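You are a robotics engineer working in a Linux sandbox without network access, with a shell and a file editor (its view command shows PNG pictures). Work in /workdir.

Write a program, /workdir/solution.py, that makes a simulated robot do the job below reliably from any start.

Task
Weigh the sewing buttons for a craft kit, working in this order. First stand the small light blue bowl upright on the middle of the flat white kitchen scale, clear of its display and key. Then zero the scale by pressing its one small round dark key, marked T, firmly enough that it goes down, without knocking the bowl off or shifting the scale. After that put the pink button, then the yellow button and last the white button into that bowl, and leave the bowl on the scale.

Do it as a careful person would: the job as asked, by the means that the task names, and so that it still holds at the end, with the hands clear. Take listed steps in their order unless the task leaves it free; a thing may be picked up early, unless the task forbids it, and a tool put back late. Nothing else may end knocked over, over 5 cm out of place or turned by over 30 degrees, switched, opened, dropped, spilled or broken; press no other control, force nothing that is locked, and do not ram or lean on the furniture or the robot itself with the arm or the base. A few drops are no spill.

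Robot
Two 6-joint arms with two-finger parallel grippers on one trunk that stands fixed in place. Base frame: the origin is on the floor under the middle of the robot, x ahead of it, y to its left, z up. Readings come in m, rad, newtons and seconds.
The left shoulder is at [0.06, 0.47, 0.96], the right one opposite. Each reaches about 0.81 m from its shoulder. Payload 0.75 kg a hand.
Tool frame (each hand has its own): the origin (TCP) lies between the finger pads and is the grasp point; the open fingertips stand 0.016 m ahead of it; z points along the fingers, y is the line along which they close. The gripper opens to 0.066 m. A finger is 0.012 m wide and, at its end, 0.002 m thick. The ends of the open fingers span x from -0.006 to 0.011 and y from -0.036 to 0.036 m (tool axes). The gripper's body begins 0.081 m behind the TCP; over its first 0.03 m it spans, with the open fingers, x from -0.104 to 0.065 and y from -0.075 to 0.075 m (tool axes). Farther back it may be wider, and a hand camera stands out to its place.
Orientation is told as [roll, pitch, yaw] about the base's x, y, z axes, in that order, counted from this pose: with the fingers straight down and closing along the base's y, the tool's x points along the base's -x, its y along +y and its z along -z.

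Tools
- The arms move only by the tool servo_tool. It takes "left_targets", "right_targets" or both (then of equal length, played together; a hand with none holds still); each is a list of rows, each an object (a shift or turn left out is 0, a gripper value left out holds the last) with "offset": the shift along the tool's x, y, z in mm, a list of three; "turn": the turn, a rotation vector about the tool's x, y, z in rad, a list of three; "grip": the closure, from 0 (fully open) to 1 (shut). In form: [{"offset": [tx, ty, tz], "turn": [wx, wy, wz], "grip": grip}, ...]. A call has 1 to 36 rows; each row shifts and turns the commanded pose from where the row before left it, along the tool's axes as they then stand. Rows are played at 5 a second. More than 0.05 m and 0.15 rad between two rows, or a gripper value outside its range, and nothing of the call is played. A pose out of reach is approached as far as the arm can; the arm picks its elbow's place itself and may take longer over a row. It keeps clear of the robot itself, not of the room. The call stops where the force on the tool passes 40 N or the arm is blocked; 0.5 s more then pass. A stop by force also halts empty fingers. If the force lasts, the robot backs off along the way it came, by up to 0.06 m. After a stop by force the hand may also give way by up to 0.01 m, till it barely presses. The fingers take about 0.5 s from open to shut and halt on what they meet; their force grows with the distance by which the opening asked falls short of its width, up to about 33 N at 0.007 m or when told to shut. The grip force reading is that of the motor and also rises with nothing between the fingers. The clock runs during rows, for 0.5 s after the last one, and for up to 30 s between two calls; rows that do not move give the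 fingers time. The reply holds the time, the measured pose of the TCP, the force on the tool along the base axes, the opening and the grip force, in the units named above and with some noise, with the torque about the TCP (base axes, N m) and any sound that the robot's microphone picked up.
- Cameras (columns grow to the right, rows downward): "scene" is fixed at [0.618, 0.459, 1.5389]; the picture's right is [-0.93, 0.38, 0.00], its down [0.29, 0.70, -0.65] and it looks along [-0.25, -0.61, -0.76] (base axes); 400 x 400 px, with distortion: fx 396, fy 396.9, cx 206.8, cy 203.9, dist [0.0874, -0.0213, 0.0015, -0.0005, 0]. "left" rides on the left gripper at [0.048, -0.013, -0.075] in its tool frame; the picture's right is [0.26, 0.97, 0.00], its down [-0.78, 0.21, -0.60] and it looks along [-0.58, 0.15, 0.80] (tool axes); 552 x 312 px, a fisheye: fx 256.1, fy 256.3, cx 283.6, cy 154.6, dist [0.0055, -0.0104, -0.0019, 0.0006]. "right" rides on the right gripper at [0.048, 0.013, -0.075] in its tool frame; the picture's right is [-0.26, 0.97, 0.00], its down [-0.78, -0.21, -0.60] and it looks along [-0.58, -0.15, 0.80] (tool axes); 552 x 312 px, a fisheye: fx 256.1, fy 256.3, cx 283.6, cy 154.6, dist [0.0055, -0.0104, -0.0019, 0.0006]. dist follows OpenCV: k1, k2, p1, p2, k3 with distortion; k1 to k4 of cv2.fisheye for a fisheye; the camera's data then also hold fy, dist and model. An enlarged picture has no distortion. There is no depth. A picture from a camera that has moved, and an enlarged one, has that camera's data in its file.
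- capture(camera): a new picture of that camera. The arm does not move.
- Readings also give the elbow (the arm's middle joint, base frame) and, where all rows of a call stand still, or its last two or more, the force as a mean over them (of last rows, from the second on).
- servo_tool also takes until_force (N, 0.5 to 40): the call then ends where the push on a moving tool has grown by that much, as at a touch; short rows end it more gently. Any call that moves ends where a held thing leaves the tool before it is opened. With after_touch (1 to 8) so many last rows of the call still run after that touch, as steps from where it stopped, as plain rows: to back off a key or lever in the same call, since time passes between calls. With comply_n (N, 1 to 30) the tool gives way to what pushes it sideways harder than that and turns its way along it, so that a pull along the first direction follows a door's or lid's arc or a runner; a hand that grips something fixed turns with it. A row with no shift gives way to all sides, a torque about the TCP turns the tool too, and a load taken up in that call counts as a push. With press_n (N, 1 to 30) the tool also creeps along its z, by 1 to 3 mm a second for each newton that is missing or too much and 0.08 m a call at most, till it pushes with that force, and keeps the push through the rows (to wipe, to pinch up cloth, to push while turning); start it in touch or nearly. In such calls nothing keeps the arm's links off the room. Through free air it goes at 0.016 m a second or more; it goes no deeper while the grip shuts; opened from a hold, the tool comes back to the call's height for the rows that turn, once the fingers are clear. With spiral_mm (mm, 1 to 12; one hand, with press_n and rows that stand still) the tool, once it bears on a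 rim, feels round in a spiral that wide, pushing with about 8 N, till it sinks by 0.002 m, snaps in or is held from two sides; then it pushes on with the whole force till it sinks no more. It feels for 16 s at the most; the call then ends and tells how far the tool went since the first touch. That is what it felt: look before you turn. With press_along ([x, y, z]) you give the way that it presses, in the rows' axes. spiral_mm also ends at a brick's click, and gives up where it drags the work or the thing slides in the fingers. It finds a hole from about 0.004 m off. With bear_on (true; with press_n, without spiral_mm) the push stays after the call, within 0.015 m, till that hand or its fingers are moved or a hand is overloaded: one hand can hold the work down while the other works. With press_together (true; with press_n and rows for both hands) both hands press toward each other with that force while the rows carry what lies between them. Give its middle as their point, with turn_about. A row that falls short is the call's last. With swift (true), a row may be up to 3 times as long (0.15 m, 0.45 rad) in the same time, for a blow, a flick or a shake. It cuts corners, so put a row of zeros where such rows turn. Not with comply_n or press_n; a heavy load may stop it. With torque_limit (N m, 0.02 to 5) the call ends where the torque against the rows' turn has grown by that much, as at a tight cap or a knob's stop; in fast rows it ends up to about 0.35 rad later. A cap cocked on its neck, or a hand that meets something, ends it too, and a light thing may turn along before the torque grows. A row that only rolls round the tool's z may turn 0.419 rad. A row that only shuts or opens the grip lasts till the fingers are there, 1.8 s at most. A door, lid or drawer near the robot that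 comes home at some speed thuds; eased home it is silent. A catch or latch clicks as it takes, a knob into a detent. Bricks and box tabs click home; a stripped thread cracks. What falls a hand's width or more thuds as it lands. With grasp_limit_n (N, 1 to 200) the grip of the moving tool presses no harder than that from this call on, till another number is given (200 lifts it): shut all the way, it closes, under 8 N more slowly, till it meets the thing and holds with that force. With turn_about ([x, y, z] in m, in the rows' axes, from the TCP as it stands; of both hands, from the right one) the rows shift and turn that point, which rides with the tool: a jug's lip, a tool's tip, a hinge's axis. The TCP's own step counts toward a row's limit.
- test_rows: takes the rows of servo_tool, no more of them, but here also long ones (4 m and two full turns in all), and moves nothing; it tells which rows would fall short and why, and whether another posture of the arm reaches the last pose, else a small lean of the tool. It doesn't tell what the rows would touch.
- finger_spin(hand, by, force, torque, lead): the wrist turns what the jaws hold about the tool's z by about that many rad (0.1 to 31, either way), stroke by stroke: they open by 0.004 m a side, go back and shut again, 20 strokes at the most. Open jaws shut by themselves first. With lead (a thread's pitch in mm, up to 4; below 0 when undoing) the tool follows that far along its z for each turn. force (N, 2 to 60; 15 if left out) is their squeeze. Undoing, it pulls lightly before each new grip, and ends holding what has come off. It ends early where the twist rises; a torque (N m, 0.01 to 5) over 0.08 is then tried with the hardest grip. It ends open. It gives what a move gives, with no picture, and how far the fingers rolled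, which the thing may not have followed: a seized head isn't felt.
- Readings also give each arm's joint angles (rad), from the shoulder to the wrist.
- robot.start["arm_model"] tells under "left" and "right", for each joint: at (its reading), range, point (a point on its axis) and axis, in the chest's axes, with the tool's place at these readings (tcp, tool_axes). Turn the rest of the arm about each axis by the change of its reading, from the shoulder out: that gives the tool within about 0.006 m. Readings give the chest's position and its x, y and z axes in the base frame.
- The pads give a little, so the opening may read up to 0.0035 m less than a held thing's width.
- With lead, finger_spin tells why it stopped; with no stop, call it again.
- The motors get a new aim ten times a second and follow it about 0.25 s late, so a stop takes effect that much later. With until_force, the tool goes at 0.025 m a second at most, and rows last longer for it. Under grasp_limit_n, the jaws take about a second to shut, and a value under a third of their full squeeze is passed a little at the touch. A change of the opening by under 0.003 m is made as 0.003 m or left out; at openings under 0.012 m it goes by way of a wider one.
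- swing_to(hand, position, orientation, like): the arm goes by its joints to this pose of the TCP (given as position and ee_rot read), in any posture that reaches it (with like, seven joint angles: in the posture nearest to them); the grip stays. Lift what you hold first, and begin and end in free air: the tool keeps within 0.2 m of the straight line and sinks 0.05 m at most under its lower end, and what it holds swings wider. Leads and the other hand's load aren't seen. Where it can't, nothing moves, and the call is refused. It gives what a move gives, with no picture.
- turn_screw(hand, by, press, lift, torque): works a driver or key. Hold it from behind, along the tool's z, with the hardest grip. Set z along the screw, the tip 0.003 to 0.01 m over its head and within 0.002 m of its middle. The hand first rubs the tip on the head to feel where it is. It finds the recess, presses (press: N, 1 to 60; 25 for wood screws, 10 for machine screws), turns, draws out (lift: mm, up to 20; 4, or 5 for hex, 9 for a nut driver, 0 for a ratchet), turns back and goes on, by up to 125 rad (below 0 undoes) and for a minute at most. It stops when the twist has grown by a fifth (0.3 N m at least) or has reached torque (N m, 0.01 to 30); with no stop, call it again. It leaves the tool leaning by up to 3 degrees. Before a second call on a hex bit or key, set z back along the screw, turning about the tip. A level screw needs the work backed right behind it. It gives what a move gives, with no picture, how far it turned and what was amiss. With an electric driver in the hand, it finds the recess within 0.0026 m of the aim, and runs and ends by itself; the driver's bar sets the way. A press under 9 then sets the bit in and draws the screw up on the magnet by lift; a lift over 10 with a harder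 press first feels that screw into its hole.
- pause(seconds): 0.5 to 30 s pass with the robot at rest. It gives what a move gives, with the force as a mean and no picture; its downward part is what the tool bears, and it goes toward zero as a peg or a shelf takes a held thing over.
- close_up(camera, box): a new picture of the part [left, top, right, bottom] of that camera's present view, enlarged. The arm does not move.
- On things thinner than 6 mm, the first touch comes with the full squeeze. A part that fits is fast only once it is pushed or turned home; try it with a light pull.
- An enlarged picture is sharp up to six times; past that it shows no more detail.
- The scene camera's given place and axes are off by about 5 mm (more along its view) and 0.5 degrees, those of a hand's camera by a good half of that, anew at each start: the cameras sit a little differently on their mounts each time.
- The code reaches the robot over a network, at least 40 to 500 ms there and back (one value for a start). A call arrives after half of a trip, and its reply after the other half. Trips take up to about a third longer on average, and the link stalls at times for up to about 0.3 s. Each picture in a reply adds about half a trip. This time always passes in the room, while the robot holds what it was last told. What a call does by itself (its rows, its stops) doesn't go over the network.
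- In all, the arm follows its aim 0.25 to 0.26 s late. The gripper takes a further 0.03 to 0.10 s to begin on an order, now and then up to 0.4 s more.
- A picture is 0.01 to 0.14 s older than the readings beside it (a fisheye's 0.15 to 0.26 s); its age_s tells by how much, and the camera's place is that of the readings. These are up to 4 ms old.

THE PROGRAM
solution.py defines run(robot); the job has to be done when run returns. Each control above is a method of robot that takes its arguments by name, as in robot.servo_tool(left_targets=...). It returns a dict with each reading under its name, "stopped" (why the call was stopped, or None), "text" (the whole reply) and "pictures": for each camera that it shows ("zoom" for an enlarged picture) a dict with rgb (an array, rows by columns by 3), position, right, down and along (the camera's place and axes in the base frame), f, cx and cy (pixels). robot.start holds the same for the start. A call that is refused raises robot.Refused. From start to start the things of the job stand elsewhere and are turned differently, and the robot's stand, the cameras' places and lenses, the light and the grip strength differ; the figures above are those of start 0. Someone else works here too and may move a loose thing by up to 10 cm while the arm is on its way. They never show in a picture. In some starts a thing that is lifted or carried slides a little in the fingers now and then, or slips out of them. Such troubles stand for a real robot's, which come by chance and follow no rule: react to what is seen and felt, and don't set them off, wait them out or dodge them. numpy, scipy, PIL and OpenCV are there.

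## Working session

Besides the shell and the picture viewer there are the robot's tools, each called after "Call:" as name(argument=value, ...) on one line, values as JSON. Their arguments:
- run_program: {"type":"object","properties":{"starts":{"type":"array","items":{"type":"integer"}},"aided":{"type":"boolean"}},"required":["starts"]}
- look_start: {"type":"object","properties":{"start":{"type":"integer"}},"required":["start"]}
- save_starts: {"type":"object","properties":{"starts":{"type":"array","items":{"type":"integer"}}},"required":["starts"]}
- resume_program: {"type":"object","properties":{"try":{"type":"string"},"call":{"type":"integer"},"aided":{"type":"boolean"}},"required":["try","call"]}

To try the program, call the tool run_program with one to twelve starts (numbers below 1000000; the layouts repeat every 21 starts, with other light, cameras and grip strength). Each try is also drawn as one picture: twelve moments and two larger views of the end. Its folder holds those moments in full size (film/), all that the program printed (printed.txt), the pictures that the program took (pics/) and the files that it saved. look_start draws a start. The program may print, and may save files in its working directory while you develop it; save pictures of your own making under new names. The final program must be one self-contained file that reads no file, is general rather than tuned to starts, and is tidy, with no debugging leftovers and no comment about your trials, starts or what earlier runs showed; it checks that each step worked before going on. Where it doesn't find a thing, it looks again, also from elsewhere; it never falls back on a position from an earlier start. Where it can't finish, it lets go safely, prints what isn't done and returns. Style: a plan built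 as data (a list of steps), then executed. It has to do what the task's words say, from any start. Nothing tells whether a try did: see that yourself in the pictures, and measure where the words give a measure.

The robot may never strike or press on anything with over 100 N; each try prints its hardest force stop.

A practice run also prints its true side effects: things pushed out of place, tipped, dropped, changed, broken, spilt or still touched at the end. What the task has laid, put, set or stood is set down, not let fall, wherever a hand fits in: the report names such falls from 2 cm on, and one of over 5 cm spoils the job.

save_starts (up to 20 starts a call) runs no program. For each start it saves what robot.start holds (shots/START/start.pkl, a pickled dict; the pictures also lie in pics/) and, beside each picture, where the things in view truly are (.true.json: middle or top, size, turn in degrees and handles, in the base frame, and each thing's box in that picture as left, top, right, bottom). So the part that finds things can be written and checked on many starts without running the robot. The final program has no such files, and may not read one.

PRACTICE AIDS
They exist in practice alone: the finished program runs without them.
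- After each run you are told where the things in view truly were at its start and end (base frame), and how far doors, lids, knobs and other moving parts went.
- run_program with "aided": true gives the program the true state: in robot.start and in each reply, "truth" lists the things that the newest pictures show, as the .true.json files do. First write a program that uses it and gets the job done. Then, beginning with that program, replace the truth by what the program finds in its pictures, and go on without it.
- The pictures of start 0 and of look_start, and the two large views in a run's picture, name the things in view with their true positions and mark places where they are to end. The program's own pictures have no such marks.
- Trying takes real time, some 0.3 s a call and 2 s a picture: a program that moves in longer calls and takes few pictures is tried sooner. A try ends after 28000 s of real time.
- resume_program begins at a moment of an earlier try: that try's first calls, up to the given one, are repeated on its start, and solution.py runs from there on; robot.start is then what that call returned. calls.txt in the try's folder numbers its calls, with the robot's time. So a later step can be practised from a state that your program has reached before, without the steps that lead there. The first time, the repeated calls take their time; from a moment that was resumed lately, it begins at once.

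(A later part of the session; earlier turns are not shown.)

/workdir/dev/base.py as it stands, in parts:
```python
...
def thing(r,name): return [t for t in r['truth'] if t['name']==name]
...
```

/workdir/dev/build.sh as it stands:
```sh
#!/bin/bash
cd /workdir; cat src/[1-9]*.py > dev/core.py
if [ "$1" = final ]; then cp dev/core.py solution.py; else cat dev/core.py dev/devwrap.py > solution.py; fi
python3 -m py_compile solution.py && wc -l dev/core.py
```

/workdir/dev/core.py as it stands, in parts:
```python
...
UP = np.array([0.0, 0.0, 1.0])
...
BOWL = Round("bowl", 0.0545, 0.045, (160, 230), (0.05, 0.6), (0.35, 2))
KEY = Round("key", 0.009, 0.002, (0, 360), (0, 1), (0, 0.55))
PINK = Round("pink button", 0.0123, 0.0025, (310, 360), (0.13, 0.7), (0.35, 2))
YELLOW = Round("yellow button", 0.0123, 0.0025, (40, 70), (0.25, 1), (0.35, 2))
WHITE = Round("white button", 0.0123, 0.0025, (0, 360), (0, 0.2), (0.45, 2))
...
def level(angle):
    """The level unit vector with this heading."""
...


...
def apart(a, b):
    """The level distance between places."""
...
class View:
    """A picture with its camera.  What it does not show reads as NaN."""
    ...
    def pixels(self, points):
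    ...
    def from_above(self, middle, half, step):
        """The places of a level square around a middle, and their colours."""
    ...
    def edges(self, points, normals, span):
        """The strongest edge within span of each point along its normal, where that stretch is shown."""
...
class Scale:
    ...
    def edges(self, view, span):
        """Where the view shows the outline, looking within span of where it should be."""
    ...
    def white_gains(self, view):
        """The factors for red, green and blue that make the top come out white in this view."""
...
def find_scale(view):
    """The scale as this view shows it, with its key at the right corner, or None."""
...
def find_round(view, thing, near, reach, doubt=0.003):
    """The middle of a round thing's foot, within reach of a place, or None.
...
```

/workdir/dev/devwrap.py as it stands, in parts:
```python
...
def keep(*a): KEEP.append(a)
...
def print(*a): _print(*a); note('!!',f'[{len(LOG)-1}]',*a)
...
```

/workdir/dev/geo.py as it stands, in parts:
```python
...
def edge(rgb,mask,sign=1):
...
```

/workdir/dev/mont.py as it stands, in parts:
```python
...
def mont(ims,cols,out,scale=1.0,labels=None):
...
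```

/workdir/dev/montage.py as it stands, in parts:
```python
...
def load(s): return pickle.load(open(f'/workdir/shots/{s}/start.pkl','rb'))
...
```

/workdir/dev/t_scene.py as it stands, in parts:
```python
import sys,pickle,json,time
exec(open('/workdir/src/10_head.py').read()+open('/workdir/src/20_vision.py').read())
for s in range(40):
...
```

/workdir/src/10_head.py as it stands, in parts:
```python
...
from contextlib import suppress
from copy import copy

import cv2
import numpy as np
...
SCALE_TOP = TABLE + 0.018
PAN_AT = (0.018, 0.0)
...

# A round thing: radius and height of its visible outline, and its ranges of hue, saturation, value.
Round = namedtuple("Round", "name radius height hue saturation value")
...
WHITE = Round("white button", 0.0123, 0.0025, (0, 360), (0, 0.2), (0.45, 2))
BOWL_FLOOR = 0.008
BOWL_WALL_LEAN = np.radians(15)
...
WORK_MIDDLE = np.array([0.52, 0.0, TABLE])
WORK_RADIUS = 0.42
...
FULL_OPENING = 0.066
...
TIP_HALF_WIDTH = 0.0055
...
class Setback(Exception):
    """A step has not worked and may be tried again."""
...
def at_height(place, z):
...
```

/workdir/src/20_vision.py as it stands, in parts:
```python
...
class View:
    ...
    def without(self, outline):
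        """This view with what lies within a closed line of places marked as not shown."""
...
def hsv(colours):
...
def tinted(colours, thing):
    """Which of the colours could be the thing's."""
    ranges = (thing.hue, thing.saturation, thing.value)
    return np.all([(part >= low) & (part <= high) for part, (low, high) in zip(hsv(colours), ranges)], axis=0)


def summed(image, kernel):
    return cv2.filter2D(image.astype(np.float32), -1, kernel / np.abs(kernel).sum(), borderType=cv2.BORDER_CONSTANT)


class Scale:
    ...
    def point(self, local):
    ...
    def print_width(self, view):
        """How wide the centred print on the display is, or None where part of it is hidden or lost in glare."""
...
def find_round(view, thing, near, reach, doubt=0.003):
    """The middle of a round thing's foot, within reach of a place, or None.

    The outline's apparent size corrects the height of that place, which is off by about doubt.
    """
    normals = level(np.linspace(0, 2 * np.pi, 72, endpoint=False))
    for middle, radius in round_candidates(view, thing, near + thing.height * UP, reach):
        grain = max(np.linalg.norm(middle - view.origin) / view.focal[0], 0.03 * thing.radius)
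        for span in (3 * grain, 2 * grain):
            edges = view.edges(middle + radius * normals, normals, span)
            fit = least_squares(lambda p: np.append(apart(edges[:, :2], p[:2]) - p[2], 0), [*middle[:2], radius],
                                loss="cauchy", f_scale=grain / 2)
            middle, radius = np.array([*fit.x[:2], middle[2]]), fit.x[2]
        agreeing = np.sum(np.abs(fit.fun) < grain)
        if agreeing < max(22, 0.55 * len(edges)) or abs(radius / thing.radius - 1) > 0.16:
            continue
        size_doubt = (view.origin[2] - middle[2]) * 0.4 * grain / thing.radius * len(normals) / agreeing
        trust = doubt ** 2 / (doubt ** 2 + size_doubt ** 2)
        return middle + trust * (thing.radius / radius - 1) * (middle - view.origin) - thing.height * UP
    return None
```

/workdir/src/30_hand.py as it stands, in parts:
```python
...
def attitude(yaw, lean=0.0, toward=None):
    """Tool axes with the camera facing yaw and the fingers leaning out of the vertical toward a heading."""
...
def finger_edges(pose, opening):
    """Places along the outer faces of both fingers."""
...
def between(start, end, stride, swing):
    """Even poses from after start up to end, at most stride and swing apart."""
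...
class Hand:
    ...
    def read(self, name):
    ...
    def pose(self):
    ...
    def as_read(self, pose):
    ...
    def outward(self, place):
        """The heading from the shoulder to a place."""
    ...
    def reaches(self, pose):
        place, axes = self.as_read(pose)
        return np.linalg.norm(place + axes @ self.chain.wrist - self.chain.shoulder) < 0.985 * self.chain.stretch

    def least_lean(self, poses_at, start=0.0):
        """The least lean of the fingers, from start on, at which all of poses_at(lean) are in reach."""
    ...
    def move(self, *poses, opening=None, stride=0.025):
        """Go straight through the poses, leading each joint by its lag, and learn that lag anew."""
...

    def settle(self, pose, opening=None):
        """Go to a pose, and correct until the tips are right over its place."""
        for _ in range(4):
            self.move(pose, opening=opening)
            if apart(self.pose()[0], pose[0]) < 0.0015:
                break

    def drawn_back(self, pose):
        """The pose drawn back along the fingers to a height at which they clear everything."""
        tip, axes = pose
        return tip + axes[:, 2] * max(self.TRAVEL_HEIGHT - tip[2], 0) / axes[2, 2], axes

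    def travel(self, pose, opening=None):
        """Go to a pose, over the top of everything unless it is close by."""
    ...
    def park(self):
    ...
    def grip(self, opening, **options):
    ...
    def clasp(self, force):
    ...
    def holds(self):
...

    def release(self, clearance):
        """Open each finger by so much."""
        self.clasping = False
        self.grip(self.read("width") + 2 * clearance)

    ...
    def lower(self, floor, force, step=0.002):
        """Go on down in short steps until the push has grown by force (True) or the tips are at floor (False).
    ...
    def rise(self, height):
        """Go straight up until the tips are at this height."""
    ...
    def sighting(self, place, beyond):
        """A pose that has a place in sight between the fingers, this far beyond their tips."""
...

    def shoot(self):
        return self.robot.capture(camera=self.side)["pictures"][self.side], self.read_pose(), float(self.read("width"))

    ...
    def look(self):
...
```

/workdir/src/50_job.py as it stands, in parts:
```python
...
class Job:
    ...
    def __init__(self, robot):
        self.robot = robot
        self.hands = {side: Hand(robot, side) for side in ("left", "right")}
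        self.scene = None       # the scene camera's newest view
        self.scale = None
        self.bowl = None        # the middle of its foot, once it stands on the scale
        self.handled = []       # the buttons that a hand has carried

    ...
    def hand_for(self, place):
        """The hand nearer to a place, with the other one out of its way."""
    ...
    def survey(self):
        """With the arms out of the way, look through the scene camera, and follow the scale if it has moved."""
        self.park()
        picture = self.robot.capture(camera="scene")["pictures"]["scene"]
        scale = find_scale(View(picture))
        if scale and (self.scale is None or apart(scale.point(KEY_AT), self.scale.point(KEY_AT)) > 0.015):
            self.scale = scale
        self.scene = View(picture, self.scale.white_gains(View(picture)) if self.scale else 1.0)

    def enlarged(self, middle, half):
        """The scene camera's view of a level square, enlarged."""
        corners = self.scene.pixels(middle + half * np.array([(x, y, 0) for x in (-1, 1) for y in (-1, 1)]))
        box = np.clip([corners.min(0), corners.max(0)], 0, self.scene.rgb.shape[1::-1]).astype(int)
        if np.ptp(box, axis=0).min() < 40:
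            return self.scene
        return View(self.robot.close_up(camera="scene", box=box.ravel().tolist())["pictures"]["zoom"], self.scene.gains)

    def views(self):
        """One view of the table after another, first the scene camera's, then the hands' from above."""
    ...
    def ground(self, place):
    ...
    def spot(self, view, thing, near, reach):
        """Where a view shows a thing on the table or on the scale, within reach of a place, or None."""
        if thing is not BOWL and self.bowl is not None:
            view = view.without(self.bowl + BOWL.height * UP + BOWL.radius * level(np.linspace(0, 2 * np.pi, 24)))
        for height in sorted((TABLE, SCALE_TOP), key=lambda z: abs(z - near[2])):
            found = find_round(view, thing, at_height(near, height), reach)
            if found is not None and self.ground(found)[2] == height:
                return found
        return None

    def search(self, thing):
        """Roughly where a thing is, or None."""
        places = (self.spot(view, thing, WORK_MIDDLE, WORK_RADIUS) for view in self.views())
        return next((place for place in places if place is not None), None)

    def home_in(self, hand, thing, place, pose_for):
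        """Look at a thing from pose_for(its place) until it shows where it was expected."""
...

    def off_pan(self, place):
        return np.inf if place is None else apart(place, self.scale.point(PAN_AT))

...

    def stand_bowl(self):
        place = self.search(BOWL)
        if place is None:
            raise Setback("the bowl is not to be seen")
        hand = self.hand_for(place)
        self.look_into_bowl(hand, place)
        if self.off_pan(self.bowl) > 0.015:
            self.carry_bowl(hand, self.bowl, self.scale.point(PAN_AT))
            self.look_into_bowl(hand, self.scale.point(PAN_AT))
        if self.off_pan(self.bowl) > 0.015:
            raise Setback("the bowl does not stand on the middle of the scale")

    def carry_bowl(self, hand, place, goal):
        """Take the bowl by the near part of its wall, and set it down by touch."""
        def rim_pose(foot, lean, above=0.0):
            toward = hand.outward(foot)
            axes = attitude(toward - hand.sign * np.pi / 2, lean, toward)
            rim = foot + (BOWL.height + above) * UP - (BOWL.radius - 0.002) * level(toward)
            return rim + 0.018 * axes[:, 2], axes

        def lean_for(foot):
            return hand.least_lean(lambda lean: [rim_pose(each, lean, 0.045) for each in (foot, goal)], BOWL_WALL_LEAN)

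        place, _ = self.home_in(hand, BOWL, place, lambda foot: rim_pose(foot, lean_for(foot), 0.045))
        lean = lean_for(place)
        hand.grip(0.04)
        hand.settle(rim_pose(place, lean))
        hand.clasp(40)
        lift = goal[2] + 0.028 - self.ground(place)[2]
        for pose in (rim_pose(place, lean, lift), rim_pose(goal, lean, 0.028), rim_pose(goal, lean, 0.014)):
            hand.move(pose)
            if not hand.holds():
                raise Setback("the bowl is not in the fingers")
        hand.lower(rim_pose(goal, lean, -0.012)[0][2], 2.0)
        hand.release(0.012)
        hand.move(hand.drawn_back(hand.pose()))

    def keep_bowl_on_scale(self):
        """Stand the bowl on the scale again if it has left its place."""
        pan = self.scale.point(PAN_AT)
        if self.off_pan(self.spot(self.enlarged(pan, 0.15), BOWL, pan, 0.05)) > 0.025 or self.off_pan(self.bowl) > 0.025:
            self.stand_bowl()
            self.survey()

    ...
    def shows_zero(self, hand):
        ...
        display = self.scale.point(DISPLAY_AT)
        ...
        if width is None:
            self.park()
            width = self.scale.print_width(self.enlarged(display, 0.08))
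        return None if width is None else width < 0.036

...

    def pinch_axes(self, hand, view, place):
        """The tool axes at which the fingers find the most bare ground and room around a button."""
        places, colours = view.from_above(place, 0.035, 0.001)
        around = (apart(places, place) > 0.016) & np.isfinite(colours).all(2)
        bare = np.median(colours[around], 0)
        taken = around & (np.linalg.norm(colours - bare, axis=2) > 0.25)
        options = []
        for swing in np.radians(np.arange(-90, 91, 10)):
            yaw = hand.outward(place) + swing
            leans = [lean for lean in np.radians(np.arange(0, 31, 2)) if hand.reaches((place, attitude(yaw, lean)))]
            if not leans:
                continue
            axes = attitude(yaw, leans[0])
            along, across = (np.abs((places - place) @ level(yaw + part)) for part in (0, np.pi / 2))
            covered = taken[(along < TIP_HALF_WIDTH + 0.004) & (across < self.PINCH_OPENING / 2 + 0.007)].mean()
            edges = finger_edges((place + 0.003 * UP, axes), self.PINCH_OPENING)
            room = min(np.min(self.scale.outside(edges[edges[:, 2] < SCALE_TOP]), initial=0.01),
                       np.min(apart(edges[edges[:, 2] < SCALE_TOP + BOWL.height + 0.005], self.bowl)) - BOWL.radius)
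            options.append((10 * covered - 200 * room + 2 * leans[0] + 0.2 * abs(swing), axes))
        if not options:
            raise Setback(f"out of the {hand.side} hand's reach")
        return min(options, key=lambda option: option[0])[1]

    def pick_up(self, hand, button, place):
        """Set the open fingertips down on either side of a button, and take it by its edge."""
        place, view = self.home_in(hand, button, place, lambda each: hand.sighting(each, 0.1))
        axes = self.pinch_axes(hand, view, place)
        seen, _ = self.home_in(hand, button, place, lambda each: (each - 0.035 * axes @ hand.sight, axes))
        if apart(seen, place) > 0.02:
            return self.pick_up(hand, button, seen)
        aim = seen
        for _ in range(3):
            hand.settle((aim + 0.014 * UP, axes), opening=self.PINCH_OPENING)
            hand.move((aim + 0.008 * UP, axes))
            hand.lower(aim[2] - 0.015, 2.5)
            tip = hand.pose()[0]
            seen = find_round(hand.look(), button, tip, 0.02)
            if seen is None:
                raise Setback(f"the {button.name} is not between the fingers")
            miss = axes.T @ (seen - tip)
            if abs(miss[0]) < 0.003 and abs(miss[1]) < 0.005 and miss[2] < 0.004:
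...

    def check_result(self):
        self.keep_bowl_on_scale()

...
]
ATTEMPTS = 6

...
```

```bash
cd /workdir; grep -E "find white|!!" runs/010_start6/notes.txt | sed -n '4,22p' | cut -c1-130; cat > dev/finds.py <<'E'
import pickle,sys,numpy as np,cv2
sys.path.insert(0,'/workdir/dev')
from core import *
from mont import mont
# usage: finds.py run call call ...  draws the find results on their pictures
LOG,KEEP=pickle.load(open(sys.argv[1]+'/log.pkl','rb'))
T={t.name:t for t in (BOWL,KEY,PINK,YELLOW,WHITE)}
ims=[];lab=[]
for c in map(int,sys.argv[2:]):
    j=c
    while not LOG[j][2].get('pictures'): j-=1
    pic=list(LOG[j][2]['pictures'].values())[0]; im=pic['rgb'][...,::-1].copy()
    for k in KEEP:
        if k[0]=='find' and k[1]==c:
            _,_,o,ax,name,near,reach,r=k; v=View(pic); v.origin,v.axes=o,ax; t=T[name]
            for p,col in ((near,(255,0,0)),(r,(0,0,255))):
                if p is not None:
                    for q in v.pixels(p+t.height*UP+t.radius*level(np.linspace(0,6.28,20))): cv2.circle(im,tuple(np.round(q).astype(int).tolist()),1,col,-1)
    ims.append(im); lab.append(str(c))
mont(ims,3 if len(ims)>4 else 2,'/workdir/dev/m.png',0.75,lab)
E
```

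```text
  [155] find white button near [285.1 104.4 762.4] 20.0 -> [-4.5  2.3 -0.2]
  [170] find white button near [278.4 105.  763. ] 20.0 -> [ 2.   2.3 -0.1]
!! [183] put the white button into the bowl: the left arm was stopped: stopped in row 4 (left hand): the force on the tool passed 
  [191] find white button near [520.   0. 760.] 420.0 -> [-86.6 -29.8   0.1]
  [191] find white button near [520.   0. 778.] 420.0 -> [-78.1 -20.1   0.1]
  [193] find white button near [441.9 -20.1 778. ] 130.0 -> [ 23.8 -25.4   1.1]
  [195] find white button near [465.7 -45.4 778. ] 130.0 -> [ 0.2 -0.4  1.4]
  [197] find white button near [465.9 -45.8 778. ] 130.0 -> [-0.1 -0.8  2.3]
  [207] find white button near [464.6 -46.7 781.1] 20.0 -> [-10.9   8.2   2.3]
  [218] find white button near [453.8 -38.1 781. ] 20.0 -> [-0.1  1.1  7.1]
!! [220] put the white button into the bowl: the white button is not in the fingers
  [225] find white button near [520.   0. 760.] 420.0 -> [-86.3 -29.7   0.1]
  [225] find white button near [520.   0. 778.] 420.0 -> [-77.8 -19.9   0.1]
  [227] find white button near [442.2 -19.9 778. ] 130.0 -> [ 24.1 -25.8   0.2]
  [229] find white button near [466.3 -45.7 778. ] 130.0 -> [-0.5 -0.7  0.9]
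  [231] find white button near [465.8 -46.4 778. ] 130.0 -> [-8.6 11.7 -3.8]
  [240] find white button near [458.6 -32.5 781. ] 20.0 -> [  6.9 -13.3   1.4]
  [257] find white button near [469.  -40.8 791.6] 20.0 -> [-15.    0.7  -6.2]
  [265] find white button near [447.8 -46.5 791.1] 20.0 -> [  4.7  11.  -10.7]
```

```bash
cd /workdir; python3 dev/finds.py runs/010_start6 191 193 195 197
```

```text
(no output)
```

View /workdir/dev/m.png

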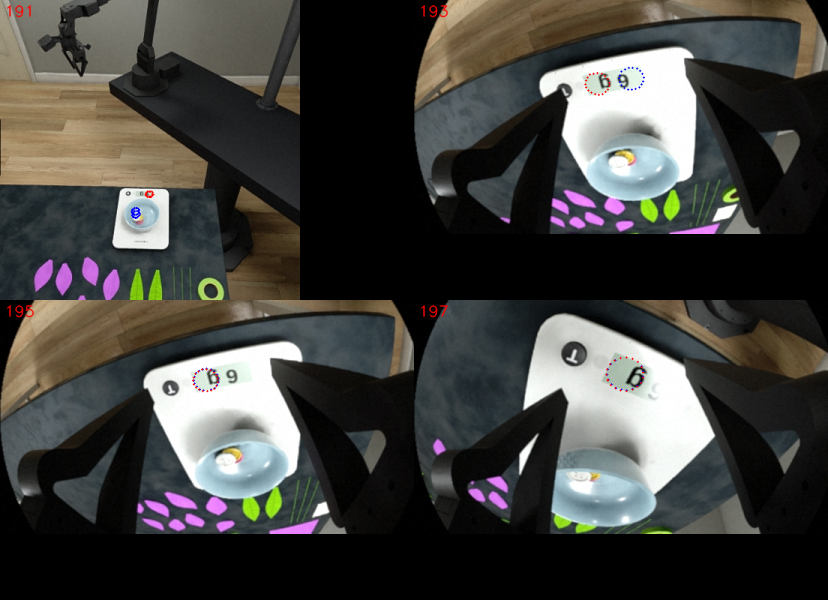

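```bash
cd /workdir; cat > dev/t_round.py <<'E'
import pickle,sys,glob,numpy as np,cv2
sys.path.insert(0,'/workdir/dev')
from core import *
from mont import mont
np.set_printoptions(suppress=True,precision=2,linewidth=200)
T={t.name:t for t in (BOWL,KEY,PINK,YELLOW,WHITE)}
rows={}
for d in sorted(glob.glob('runs/009*')+glob.glob('runs/010*')):
    LOG,KEEP=pickle.load(open(d+'/log.pkl','rb'))
    for k in KEEP:
        if k[0]!='find' or k[7] is None or k[1]>320: continue
        _,c,o,ax,name,near,reach,r=k; j=c
        while not LOG[j][2].get('pictures'): j-=1
        cam,pic=list(LOG[j][2]['pictures'].items())[0]
        v=View(pic); v.origin,v.axes=o,ax; t=T[name]
        n=level(np.linspace(0,2*np.pi,72,endpoint=False)); mid=r+t.height*UP
        grain=max(np.linalg.norm(mid-o)/v.focal[0],0.03*t.radius)
        e=v.edges(mid+t.radius*n,n,2.5*grain)
        if len(e)<10: continue
        f=least_squares(lambda p:apart(e[:,:2],p[:2])-p[2],[*mid[:2],t.radius],loss='cauchy',f_scale=grain/2)
        false='start6' in d and c>190 and 'white' in name
        rows.setdefault((name,'hand' if cam in('left','right') else cam,false),[]).append((np.mean(np.abs(f.fun)<grain),np.mean(np.abs(f.fun)<grain/2),f.x[2]/t.radius))
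for k,v in sorted(rows.items()):
    v=np.array(v); print(k,len(v),'min',v.min(0),'med',np.median(v,0),'max',v.max(0))
ims=[];lab=[]
for d in sorted(glob.glob('runs/010*')):
    LOG,KEEP=pickle.load(open(d+'/log.pkl','rb'))
    for k in KEEP:
        if k[0]!='inbowl': continue
        _,c,o,ax,g,b,name=k
        v=View(list(LOG[c][2]['pictures'].values())[0],g); v.origin,v.axes=o,ax
        _,col=v.from_above(b+0.013*UP,0.04,0.0005)
        im=(np.clip(np.nan_to_num(col),0,1)*255).astype(np.uint8)[...,::-1].copy()
        res=[find_round(v,t,b+0.012*UP,0.03) for t in (PINK,YELLOW,WHITE)]
        ims.append(im); lab.append(''.join(n if r is not None else '-' for n,r in zip('PYW',res)))
mont(ims,6,'/workdir/dev/m.png',1,lab)
E
python3 dev/t_round.py
```

```text
('bowl', 'hand', False) 52 min [0.6  0.28 0.99] med [0.77 0.62 1.  ] max [1.   1.   1.02]
('bowl', 'scene', False) 9 min [0.99 0.94 1.  ] med [1.   0.99 1.02] max [1.   1.   1.02]
('bowl', 'zoom', False) 51 min [0.61 0.53 0.98] med [0.78 0.71 1.  ] max [0.88 0.85 1.02]
('key', 'hand', False) 20 min [1.   0.85 0.98] med [1.   0.97 0.99] max [1. 1. 1.]
('pink button', 'hand', False) 28 min [0.93 0.61 1.  ] med [1.   0.97 1.01] max [1.   1.   1.03]
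('pink button', 'zoom', False) 4 min [1.   1.   1.01] med [1.   1.   1.02] max [1.   1.   1.04]
('white button', 'hand', False) 29 min [0.96 0.64 1.  ] med [1.   0.97 1.01] max [1.   1.   1.04]
('white button', 'hand', True) 21 min [0.4  0.26 0.91] med [0.53 0.35 1.  ] max [0.76 0.56 1.08]
('white button', 'scene', True) 2 min [0.88 0.67 1.05] med [0.88 0.67 1.07] max [0.88 0.68 1.08]
('white button', 'zoom', False) 7 min [1.   0.92 1.01] med [1.   0.99 1.04] max [1.   1.   1.06]
('white button', 'zoom', True) 8 min [0.56 0.28 0.98] med [0.67 0.44 1.  ] max [0.71 0.47 1.02]
('yellow button', 'hand', False) 27 min [0.93 0.6  1.  ] med [1.   0.97 1.01] max [1.   1.   1.03]
('yellow button', 'zoom', False) 8 min [1.   0.96 1.01] med [1.   1.   1.02] max [1.   1.   1.12]
```

View /workdir/dev/m.png

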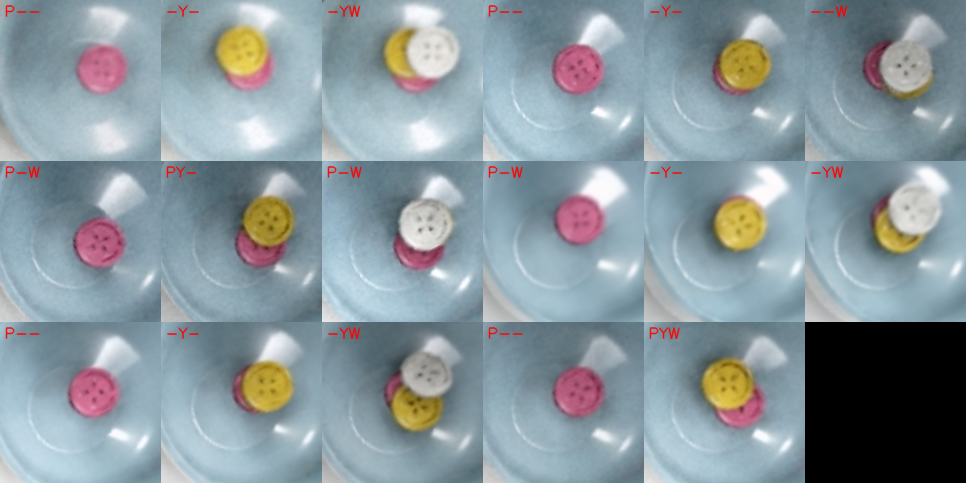

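```bash
cd /workdir; python3 - <<'E'
p='src/10_head.py'; s=open(p).read()
a=s.index('# A round thing'); b=s.index('BOWL_FLOOR =')
s=s[:a]+'''# A round thing: radius and height of its visible outline, the share of that outline which has to fit a circle,
# and its ranges of hue, saturation and value.
Round = namedtuple("Round", "name radius height roundness hue saturation value")
BOWL = Round("bowl", 0.0545, 0.045, 0.5, (160, 230), (0.05, 0.6), (0.35, 2))
KEY = Round("key", 0.009, 0.002, 0.7, (0, 360), (0, 1), (0, 0.55))
PINK = Round("pink button", 0.0123, 0.0025, 0.8, (310, 360), (0.13, 0.7), (0.25, 2))
YELLOW = Round("yellow button", 0.0123, 0.0025, 0.8, (35, 70), (0.25, 1), (0.25, 2))
WHITE = Round("white button", 0.0123, 0.0025, 0.8, (0, 360), (0, 0.16), (0.4, 2))
BOWL_PROFILE = [(BOWL.radius, BOWL.height), (0.049, 0.024), (0.033, 0.008)]      # outer radius, height
'''+s[b:]
open(p,'w').write(s)

p='src/20_vision.py'; s=open(p).read()
s=s.replace('''        if agreeing < max(22, 0.55 * len(edges)) or abs(radius / thing.radius - 1) > 0.16:
            continue
''','''        face = view.colours(middle + radius * np.linspace(0.3, 0.8, 4)[:, None, None] * normals)
        if (agreeing < max(22, thing.roundness * len(edges)) or abs(radius / thing.radius - 1) > 0.16
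                or tinted(face, thing).sum() < 0.55 * np.isfinite(face[..., 0]).sum()):
            continue
''')
open(p,'w').write(s)

p='src/30_hand.py'; s=open(p).read()
s=s.replace('''        place, axes = self.as_read(pose)
        return np.linalg.norm(place + axes @ self.chain.wrist - self.chain.shoulder) < 0.985 * self.chain.stretch
''','''        """Whether the elbow stays bent at a pose.  Nearly straight it is poor, so that is kept for far places."""
        place, axes = self.as_read(pose)
        share = np.interp(np.arccos(min(-axes[2, 2], 1)), np.radians([30, 55]), [0.955, 0.98])
        return np.linalg.norm(place + axes @ self.chain.wrist - self.chain.shoulder) < share * self.chain.stretch
''')
a=s.index('    def settle('); b=s.index('    def drawn_back(')
s=s[:a]+'''    def settle(self, pose, level_error=0.0015, height_error=0.008):
        """Go to a pose, and correct until the tips are that close to its place."""
        for _ in range(4):
            tip = self.pose()[0]
            if apart(tip, pose[0]) < level_error and abs(tip[2] - pose[0][2]) < height_error:
                break
            self.move(pose)

'''+s[b:]
s=s.replace('''    def shoot(self):''','''    def overlook(self, place):
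        return self.drawn_back(self.sighting(place, 0.1))

    def shoot(self):''')
open(p,'w').write(s)

p='src/50_job.py'; s=open(p).read()
s=s.replace('''        """The scene camera's view of a level square, enlarged."""
''','''        """The scene camera's view of a level square, enlarged."""
        self.park()
''').replace('''            self.park()
            width = self.scale.print_width(self.enlarged''','''            width = self.scale.print_width(self.enlarged''')
s=s.replace('''            view = view.without(self.bowl + BOWL.height * UP + BOWL.radius * level(np.linspace(0, 2 * np.pi, 24)))
''','''            for radius, height in BOWL_PROFILE:
                view = view.without(self.bowl + height * UP + radius * level(np.linspace(0, 2 * np.pi, 24)))
''')
a=s.index('    def search('); b=s.index('    def off_pan(')
s=s[:a]+'''    def home_in(self, hand, thing, place, pose_for, opening=FULL_OPENING):
        """Look at a thing from pose_for(its place) until it shows where it was expected.  Gives place and view."""
        for _ in range(4):
            hand.travel(pose_for(place), opening)
            view = hand.look()
            seen = self.spot(view, thing, place, 0.13)
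            if seen is None:
                raise Setback(f"the {thing.name} is not where it was")
            if apart(seen, place) < 0.015:
                return seen, view
            place = seen
        raise Setback(f"the {thing.name} does not stay in place")

    def search(self, thing):
        """Bring the nearer hand over a thing.  Gives that hand, the thing's place and the hand's view of it."""
        for view in self.views():
            place = self.spot(view, thing, WORK_MIDDLE, WORK_RADIUS)
            if place is not None:
                hand = self.hand_for(place)
                with suppress(Setback):
                    return hand, *self.home_in(hand, thing, place, lambda each: hand.overlook(each + thing.height * UP))
        raise Setback(f"the {thing.name} is not to be seen")

    def look_into_bowl(self, hand, near):
        """Find the bowl's place anew, and return the view of it."""
        self.bowl = None
        place, view = self.home_in(hand, BOWL, near, lambda foot: hand.overlook(foot + BOWL.height / 2 * UP))
        self.bowl = self.ground(place)
        return view

'''+s[b:]
a=s.index('    def stand_bowl('); b=s.index('    def keep_bowl_on_scale(')
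s=s[:a]+'''    def stand_bowl(self):
        pan = self.scale.point(PAN_AT)
        hand, place, _ = self.search(BOWL)
        if self.off_pan(place) > 0.015:
            self.carry_bowl(hand, place, pan)
        self.look_into_bowl(hand, pan)
        if self.off_pan(self.bowl) > 0.015:
            raise Setback("the bowl does not stand on the middle of the scale")

    def carry_bowl(self, hand, place, goal):
        """Take the bowl by the near part of its wall, and set it down by touch."""
        def astride(foot, above=0.0):
            """The fingers on either side of the wall of a bowl that stands at foot, or higher by so much."""
            toward = hand.outward(foot)
            rim = foot + BOWL.height * UP - (BOWL.radius - 0.002) * level(toward)

            def poses_at(lean):
                axes = attitude(toward - hand.sign * np.pi / 2, lean, toward)
                return [(rim + 0.018 * axes[:, 2] + above * UP, axes)]
            return poses_at(hand.least_lean(poses_at, BOWL_WALL_LEAN))[0]

        def before(foot):
            tip, axes = astride(foot)
            return tip - 0.05 * axes[:, 2], axes

        place, _ = self.home_in(hand, BOWL, place, before)
        hand.grip(0.04)
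        hand.settle(astride(place), 0.003, 0.004)
        hand.clasp(40)
        hand.carry(astride(at_height(place, goal[2]), 0.028), astride(goal, 0.028))
        hand.carry(astride(goal, 0.014))
        hand.lower(astride(goal, -0.012)[0][2], 2.0)
        hand.release(0.012)
        hand.move(hand.drawn_back(hand.pose()))

'''+s[b:]
a=s.index('    def pinch_axes('); b=s.index('    def check_result(')
s=s[:a]+'''    def pinch_axes(self, hand, view, place):
        """The tool axes at which the fingers find the most bare ground and room around a button."""
        places, colours = view.from_above(place, 0.035, 0.001)
        around = (apart(places, place) > 0.016) & np.isfinite(colours).all(2)
        taken = around & (np.linalg.norm(colours - np.median(colours[around], 0), axis=2) > 0.25)
        options = []
        for swing, lean in product(np.radians(np.arange(-90, 91, 10)), np.radians(np.arange(0, 33, 4))):
            yaw = hand.outward(place) + swing
            axes = attitude(yaw, lean)
            if not hand.reaches((place, axes)):
                continue
            along, across = (np.abs((places - place) @ level(yaw + part)) for part in (0, np.pi / 2))
            covered = taken[(along < TIP_HALF_WIDTH + 0.004) & (across < self.PINCH_OPENING / 2 + 0.007)].mean()
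            edges = np.vstack([finger_edges((tip, axes), self.PINCH_OPENING)
                               for tip in (place + 0.005 * UP, place - 0.035 * axes @ hand.sight)])
            room = min(np.min(self.scale.outside(edges[edges[:, 2] < SCALE_TOP]), initial=0.01),
                       np.min(apart(edges[edges[:, 2] < SCALE_TOP + BOWL.height + 0.005], self.bowl)) - BOWL.radius)
            options.append((10 * covered - 200 * room + 2 * lean + 0.2 * abs(swing), axes))
        if not options:
            raise Setback(f"out of the {hand.side} hand's reach")
        return min(options, key=lambda option: option[0])[1]

    def pick_up(self, hand, button, place, view):
        """Set the open fingertips down on either side of a button, and take it by its edge."""
        axes = self.pinch_axes(hand, view, place)
        aim, _ = self.home_in(hand, button, place, lambda each: (each - 0.035 * axes @ hand.sight, axes), self.PINCH_OPENING)
        if apart(aim, place) > 0.02:
            raise Setback(f"the {button.name} has been moved")
        for _ in range(3):
            hand.settle((aim + 0.014 * UP, axes))
            hand.move((aim + 0.008 * UP, axes))
            hand.lower(aim[2] - 0.015, 2.5)
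            tip = hand.pose()[0]
            seen = find_round(hand.look(), button._replace(roundness=0.6), tip, 0.02)
            if seen is None:
                raise Setback(f"the {button.name} is not between the fingers")
            if np.all(np.abs(axes.T @ (seen - tip)) < [0.003, 0.005, 0.004]):
                break
            aim = at_height(aim + 0.8 * (seen - tip), seen[2])
            hand.rise(aim[2] + 0.016)
        hand.clasp(15)

    def lay_in_bowl(self, hand):
        """Carry what the hand holds low to the bowl and over its rim, and let go just above its floor."""
        toward = hand.outward(self.bowl)

        def way_in(lean):
            stations = ((-0.075, BOWL.height + 0.018), (-0.04, BOWL.height + 0.018),
                        (0.008 + 0.018 * np.tan(lean), BOWL_FLOOR + 0.018))
            return [(self.bowl + along * level(toward) + up * UP, attitude(toward, lean)) for along, up in stations]

        outside, over, inside = way_in(hand.least_lean(way_in))
        hand.carry(*[(at_height(tip, np.interp(apart(tip, self.bowl), (0.09, 0.14), (over[0][2], SCALE_TOP + 0.02))), axes)
                     for tip, axes in [hand.pose(), *between(hand.pose(), outside, 0.024, 0.1)]])
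        hand.settle(outside, 0.008, 0.005)
        hand.carry(over, inside)
        hand.lower(inside[0][2] - 0.006, 4.0)
        hand.release(0.0025)
        hand.rise(over[0][2])

    def shows_in_bowl(self, hand, button):
        view = self.look_into_bowl(hand, self.bowl)
        keep('inbowl', len(LOG)-1, view.origin, view.axes, view.gains, self.bowl, button.name)
        return find_round(view, button._replace(roundness=0.6), self.bowl + 1.5 * BOWL_FLOOR * UP, 0.035) is not None

    def put_in_bowl(self, button):
        self.keep_bowl_on_scale()
        if button in self.taken and self.shows_in_bowl(self.hand_for(self.bowl), button):
            return
        hand, place, view = self.search(button)
        self.pick_up(hand, button, place, view)
        self.taken.add(button)
        self.lay_in_bowl(hand)
        if not self.shows_in_bowl(hand, button):
            raise Setback(f"the {button.name} does not show in the bowl")

'''+s[b:]
s=s.replace("        self.handled = []       # the buttons that a hand has carried","        self.taken = set()      # the buttons that a hand has picked up")
s=s.replace("    ATTEMPTS = 6","    ATTEMPTS = 8").replace("ATTEMPTS = 6","ATTEMPTS = 8")
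open(p,'w').write(s)
p='src/30_hand.py'; s=open(p).read()
s=s.replace('''    def release(self''','''    def carry(self, *poses):
        if self.holds():
            self.move(*poses)
        if not self.holds():
            raise Setback(f"the {self.side} hand is empty")

    def release(self''')
open(p,'w').write(s)
p='src/10_head.py'; s=open(p).read()
s=s.replace("from copy import copy\n","from copy import copy\nfrom itertools import product\n")
open(p,'w').write(s)
E
dev/build.sh; sed -i 's/res=\[find_round(v,t,b+0.012\*UP,0.03)/res=[find_round(v,t._replace(roundness=0.6),b+0.012*UP,0.035)/; s/^mont(ims,6.*/print(lab)/' dev/t_round.py; python3 dev/t_round.py | tail -1; cat dev/t_scene.py; python3 dev/t_scene.py 2>&1 | tail -8 | cut -c1-200
```

```text
963 dev/core.py
['P--', '-Y-', '-YW', 'P--', '-Y-', '--W', 'P--', '-Y-', 'P-W', 'P--', '-Y-', '--W', 'P--', '-Y-', '-YW', 'P--', '-YW']
import sys,pickle,json,time
exec(open('/workdir/src/10_head.py').read()+open('/workdir/src/20_vision.py').read())
for s in range(40):
    d=pickle.load(open(f'/workdir/shots/{s}/start.pkl','rb')); T=json.load(open(f'/workdir/shots/{s}/pics/000_scene.true.json'))['things']
    t0=time.time(); v=View(d['pictures']['scene']); sc=find_scale(v); t1=time.time()
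    g=lambda n:[np.array(t['centre']) for t in T if t['name']==n]
    line=f'{s} '
    if sc is None: line+='NO SCALE '
    else:
        e=(sc.point(KEY_AT)-g('kitchen scale tare button')[0])*1000; line+=f'key {e[0]:.0f},{e[1]:.0f} '
        v=View(d['pictures']['scene'],sc.white_gains(v))
    for th in (BOWL,PINK,YELLOW,WHITE):
        p=find_round(v,th,WORK_MIDDLE,WORK_RADIUS)
        if p is None: line+=f'| NO {th.name} '; continue
        c=min(g('small bowl' if th is BOWL else 'button'),key=lambda c:apart(c,p)); e=(p-at_height(c,TABLE))*1000
        line+=f'| {e[0]:.0f},{e[1]:.0f},{e[2]:.0f} '
    print(line,f'{t1-t0:.1f} {time.time()-t1:.1f}')
32 key 4,-6 | 3,-7,1 | 0,-5,0 | -1,-7,0 | -1,-7,0  0.2 2.1
33 NO SCALE | -5,0,2 | -9,7,0 | -11,6,0 | -12,7,0  0.2 2.1
34 key 8,7 | 8,5,0 | 12,7,0 | 12,8,0 | 9,8,0  0.2 2.2
35 key 2,4 | -0,4,0 | 2,3,0 | 1,4,0 | 2,4,0  0.2 2.1
36 key -2,12 | -0,10,1 | -5,17,0 | -5,15,0 | -5,13,0  0.2 2.0
37 key 0,3 | -0,4,0 | -1,1,0 | -0,1,0 | -0,1,0  0.2 2.0
38 key -6,-12 | -7,-9,0 | -6,-12,0 | -5,-11,0 | -4,-11,0  0.2 2.1
39 key -2,15 | -3,12,1 | -2,15,0 | -2,14,0 | -2,16,0  0.2 2.0
```

```bash
cd /workdir; python3 dev/t_scene.py | grep -c "NO "; cat > dev/t_white.py <<'E'
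import pickle,sys,glob,numpy as np,cv2
sys.path.insert(0,'/workdir/dev')
from core import *
np.set_printoptions(suppress=True,precision=2,linewidth=200)
for d in sorted(sum((glob.glob(f'runs/{a}*') for a in sys.argv[1:]),[])):
    LOG,KEEP=pickle.load(open(d+'/log.pkl','rb')); line=d[5:]+' '
    for k in KEEP:
        if k[0]!='inbowl': continue
        _,c,o,ax,g,b,name=k
        v=View(list(LOG[c][2]['pictures'].values())[0],g); v.origin,v.axes=o,ax
        for t in (PINK,YELLOW,WHITE):
            if t.name!=name and not(t is WHITE): continue
            best=max([r for r in np.arange(0.5,1.01,0.05) if find_round(v,t._replace(roundness=r),b+0.012*UP,0.035) is not None],default=0)
            if t.name==name: line+=f'{name[0]}:{best:.2f} '
            elif best: line+=f'FALSE-W({name[0]}):{best:.2f} '
    print(line)
E
python3 dev/t_white.py 010
```

```text
1
010_start12 p:0.80 y:0.95 w:0.90 
010_start2 p:0.70 y:0.90 w:0.95 
010_start3 p:0.60 FALSE-W(p):0.55 y:0.85 w:0.90 
010_start4 p:0.90 y:0.75 w:0.90 
010_start5 p:0.75 y:0.85 w:0.65 
010_start6 p:0.90 y:0.80 FALSE-W(y):0.65 
```

```bash
cd /workdir; cat > /tmp/w.py <<'E'
import pickle,sys,glob,numpy as np,cv2
sys.path.insert(0,'/workdir/dev')
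from core import *
np.set_printoptions(suppress=True,precision=2,linewidth=200)
n=level(np.linspace(0,6.28,36))
def stat(v,r):
    f=v.colours(r+0.0025*UP+0.0123*np.linspace(0.3,0.8,4)[:,None,None]*n).reshape(-1,3); f=f[np.isfinite(f[:,0])]
    return np.percentile((f[:,2]-f[:,0])/f.max(1),[10,50,90]), np.median(f.max(1))
for d in sorted(glob.glob('runs/010*')):
    LOG,KEEP=pickle.load(open(d+'/log.pkl','rb'))
    for k in KEEP:
        if k[0]!='inbowl': continue
        _,c,o,ax,g,b,name=k
        v=View(list(LOG[c][2]['pictures'].values())[0],g); v.origin,v.axes=o,ax
        r=find_round(v,WHITE._replace(roundness=0.5),b+0.012*UP,0.035)
        if r is not None: print(d[-7:],name,*stat(v,r))
out=[]
for s in range(40):
    d=pickle.load(open(f'/workdir/shots/{s}/start.pkl','rb')); v=View(d['pictures']['scene']); sc=find_scale(v)
    if sc is None: continue
    v=View(d['pictures']['scene'],sc.white_gains(v)); out.append(stat(v,find_round(v,WHITE,WORK_MIDDLE,WORK_RADIUS))[0])
print(np.min(out,0),np.max(out,0))
E
python3 /tmp/w.py
```

```text
start12 white button [-0.04 -0.03 -0.02] 0.8770156
_start2 white button [-0.04 -0.03 -0.01] 0.657858
_start3 pink button [0.04 0.08 0.14] 0.82837164
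_start3 white button [-0.04 -0.02 -0.01] 0.7900619
_start4 white button [-0.02 -0.02 -0.01] 0.80819017
_start5 white button [-0.05 -0.03 -0.02] 0.6195709
_start6 yellow button [0.07 0.1  0.19] 0.7279078
[-0.08 -0.07 -0.06] [-0.01 -0.    0.02]
```

```bash
cd /workdir; python3 - <<'E'
p='src/10_head.py'; s=open(p).read()
a=s.index('# and its ranges of hue'); b=s.index('BOWL_PROFILE =')
s=s[:a]+'''# and its ranges of hue, saturation, value and blueness.
Round = namedtuple("Round", "name radius height roundness hue saturation value blueness", defaults=[(-1, 1)])
BOWL = Round("bowl", 0.0545, 0.045, 0.5, (160, 230), (0.05, 0.6), (0.35, 2))
KEY = Round("key", 0.009, 0.002, 0.7, (0, 360), (0, 1), (0, 0.55))
PINK = Round("pink button", 0.0123, 0.0025, 0.8, (310, 360), (0.13, 0.7), (0.25, 2))
YELLOW = Round("yellow button", 0.0123, 0.0025, 0.8, (35, 70), (0.25, 1), (0.25, 2))
WHITE = Round("white button", 0.0123, 0.0025, 0.8, (0, 360), (0, 0.16), (0.4, 2), (-1, 0.05))
'''+s[b:]
open(p,'w').write(s)
p='src/20_vision.py'; s=open(p).read()
a=s.index('    ranges = (thing.hue'); b=s.index('def summed(')
s=s[:a]+'''    hue, saturation, value = hsv(colours)
    blueness = (colours[..., 2] - colours[..., 0]) / (value + 1e-6)
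    tests = ((hue, thing.hue), (saturation, thing.saturation), (value, thing.value), (blueness, thing.blueness))
    return np.all([(part >= low) & (part <= high) for part, (low, high) in tests], axis=0)


'''+s[b:]
open(p,'w').write(s)
p='src/50_job.py'; s=open(p).read()
s=s.replace("button._replace(roundness=0.6), self.bowl + 1.5","button._replace(roundness=0.45), self.bowl + 1.5")
open(p,'w').write(s)
E
dev/build.sh; python3 dev/t_white.py 010; python3 dev/t_scene.py | grep -c "NO "
cat > dev/sum.py <<'E'
"""Short summary of runs: setbacks, worst move errors, phantom forces, calibration."""
import pickle,sys,glob,re,numpy as np
for d in sorted(sum((glob.glob(f'/workdir/runs/{a}*') for a in sys.argv[1:]),[])):
    N=open(d+'/notes.txt').read().split('\n'); LOG,KEEP=pickle.load(open(d+'/log.pkl','rb'))
    errs=[np.array(re.search(r'err \[(.*?)\]',l).group(1).split(),float) for l in N if ' mv ' in l]
    z=np.array(errs)[:,2]; F=max(np.linalg.norm(r[s+'_force']) for n,k,r in LOG if n=='servo_tool' for s in('left','right'))
    mounts=[re.findall(r'\[(.*?)\]',l)[2] for l in N if l.startswith('calib')]
    print(d.split('/')[-1],f'calls {len(LOG)} zerr {z.min():.0f}..{z.max():.0f} Fmax {F:.0f} mounts',[' '.join(m.split()) for m in mounts],'widths',[l.split()[-1] for l in N if 'print_w' in l])
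    for l in N:
        if l.startswith('!!') and not l.endswith('done') or 'Error' in l: print('    ',l[:170])
E
```

```text
965 dev/core.py
010_start12 p:0.80 y:0.95 w:0.90 
010_start2 p:0.70 y:0.90 w:0.95 
010_start3 p:0.60 y:0.85 w:0.90 
010_start4 p:0.90 y:0.75 w:0.90 
010_start5 p:0.75 y:0.85 w:0.65 
010_start6 p:0.90 y:0.80 
1
```

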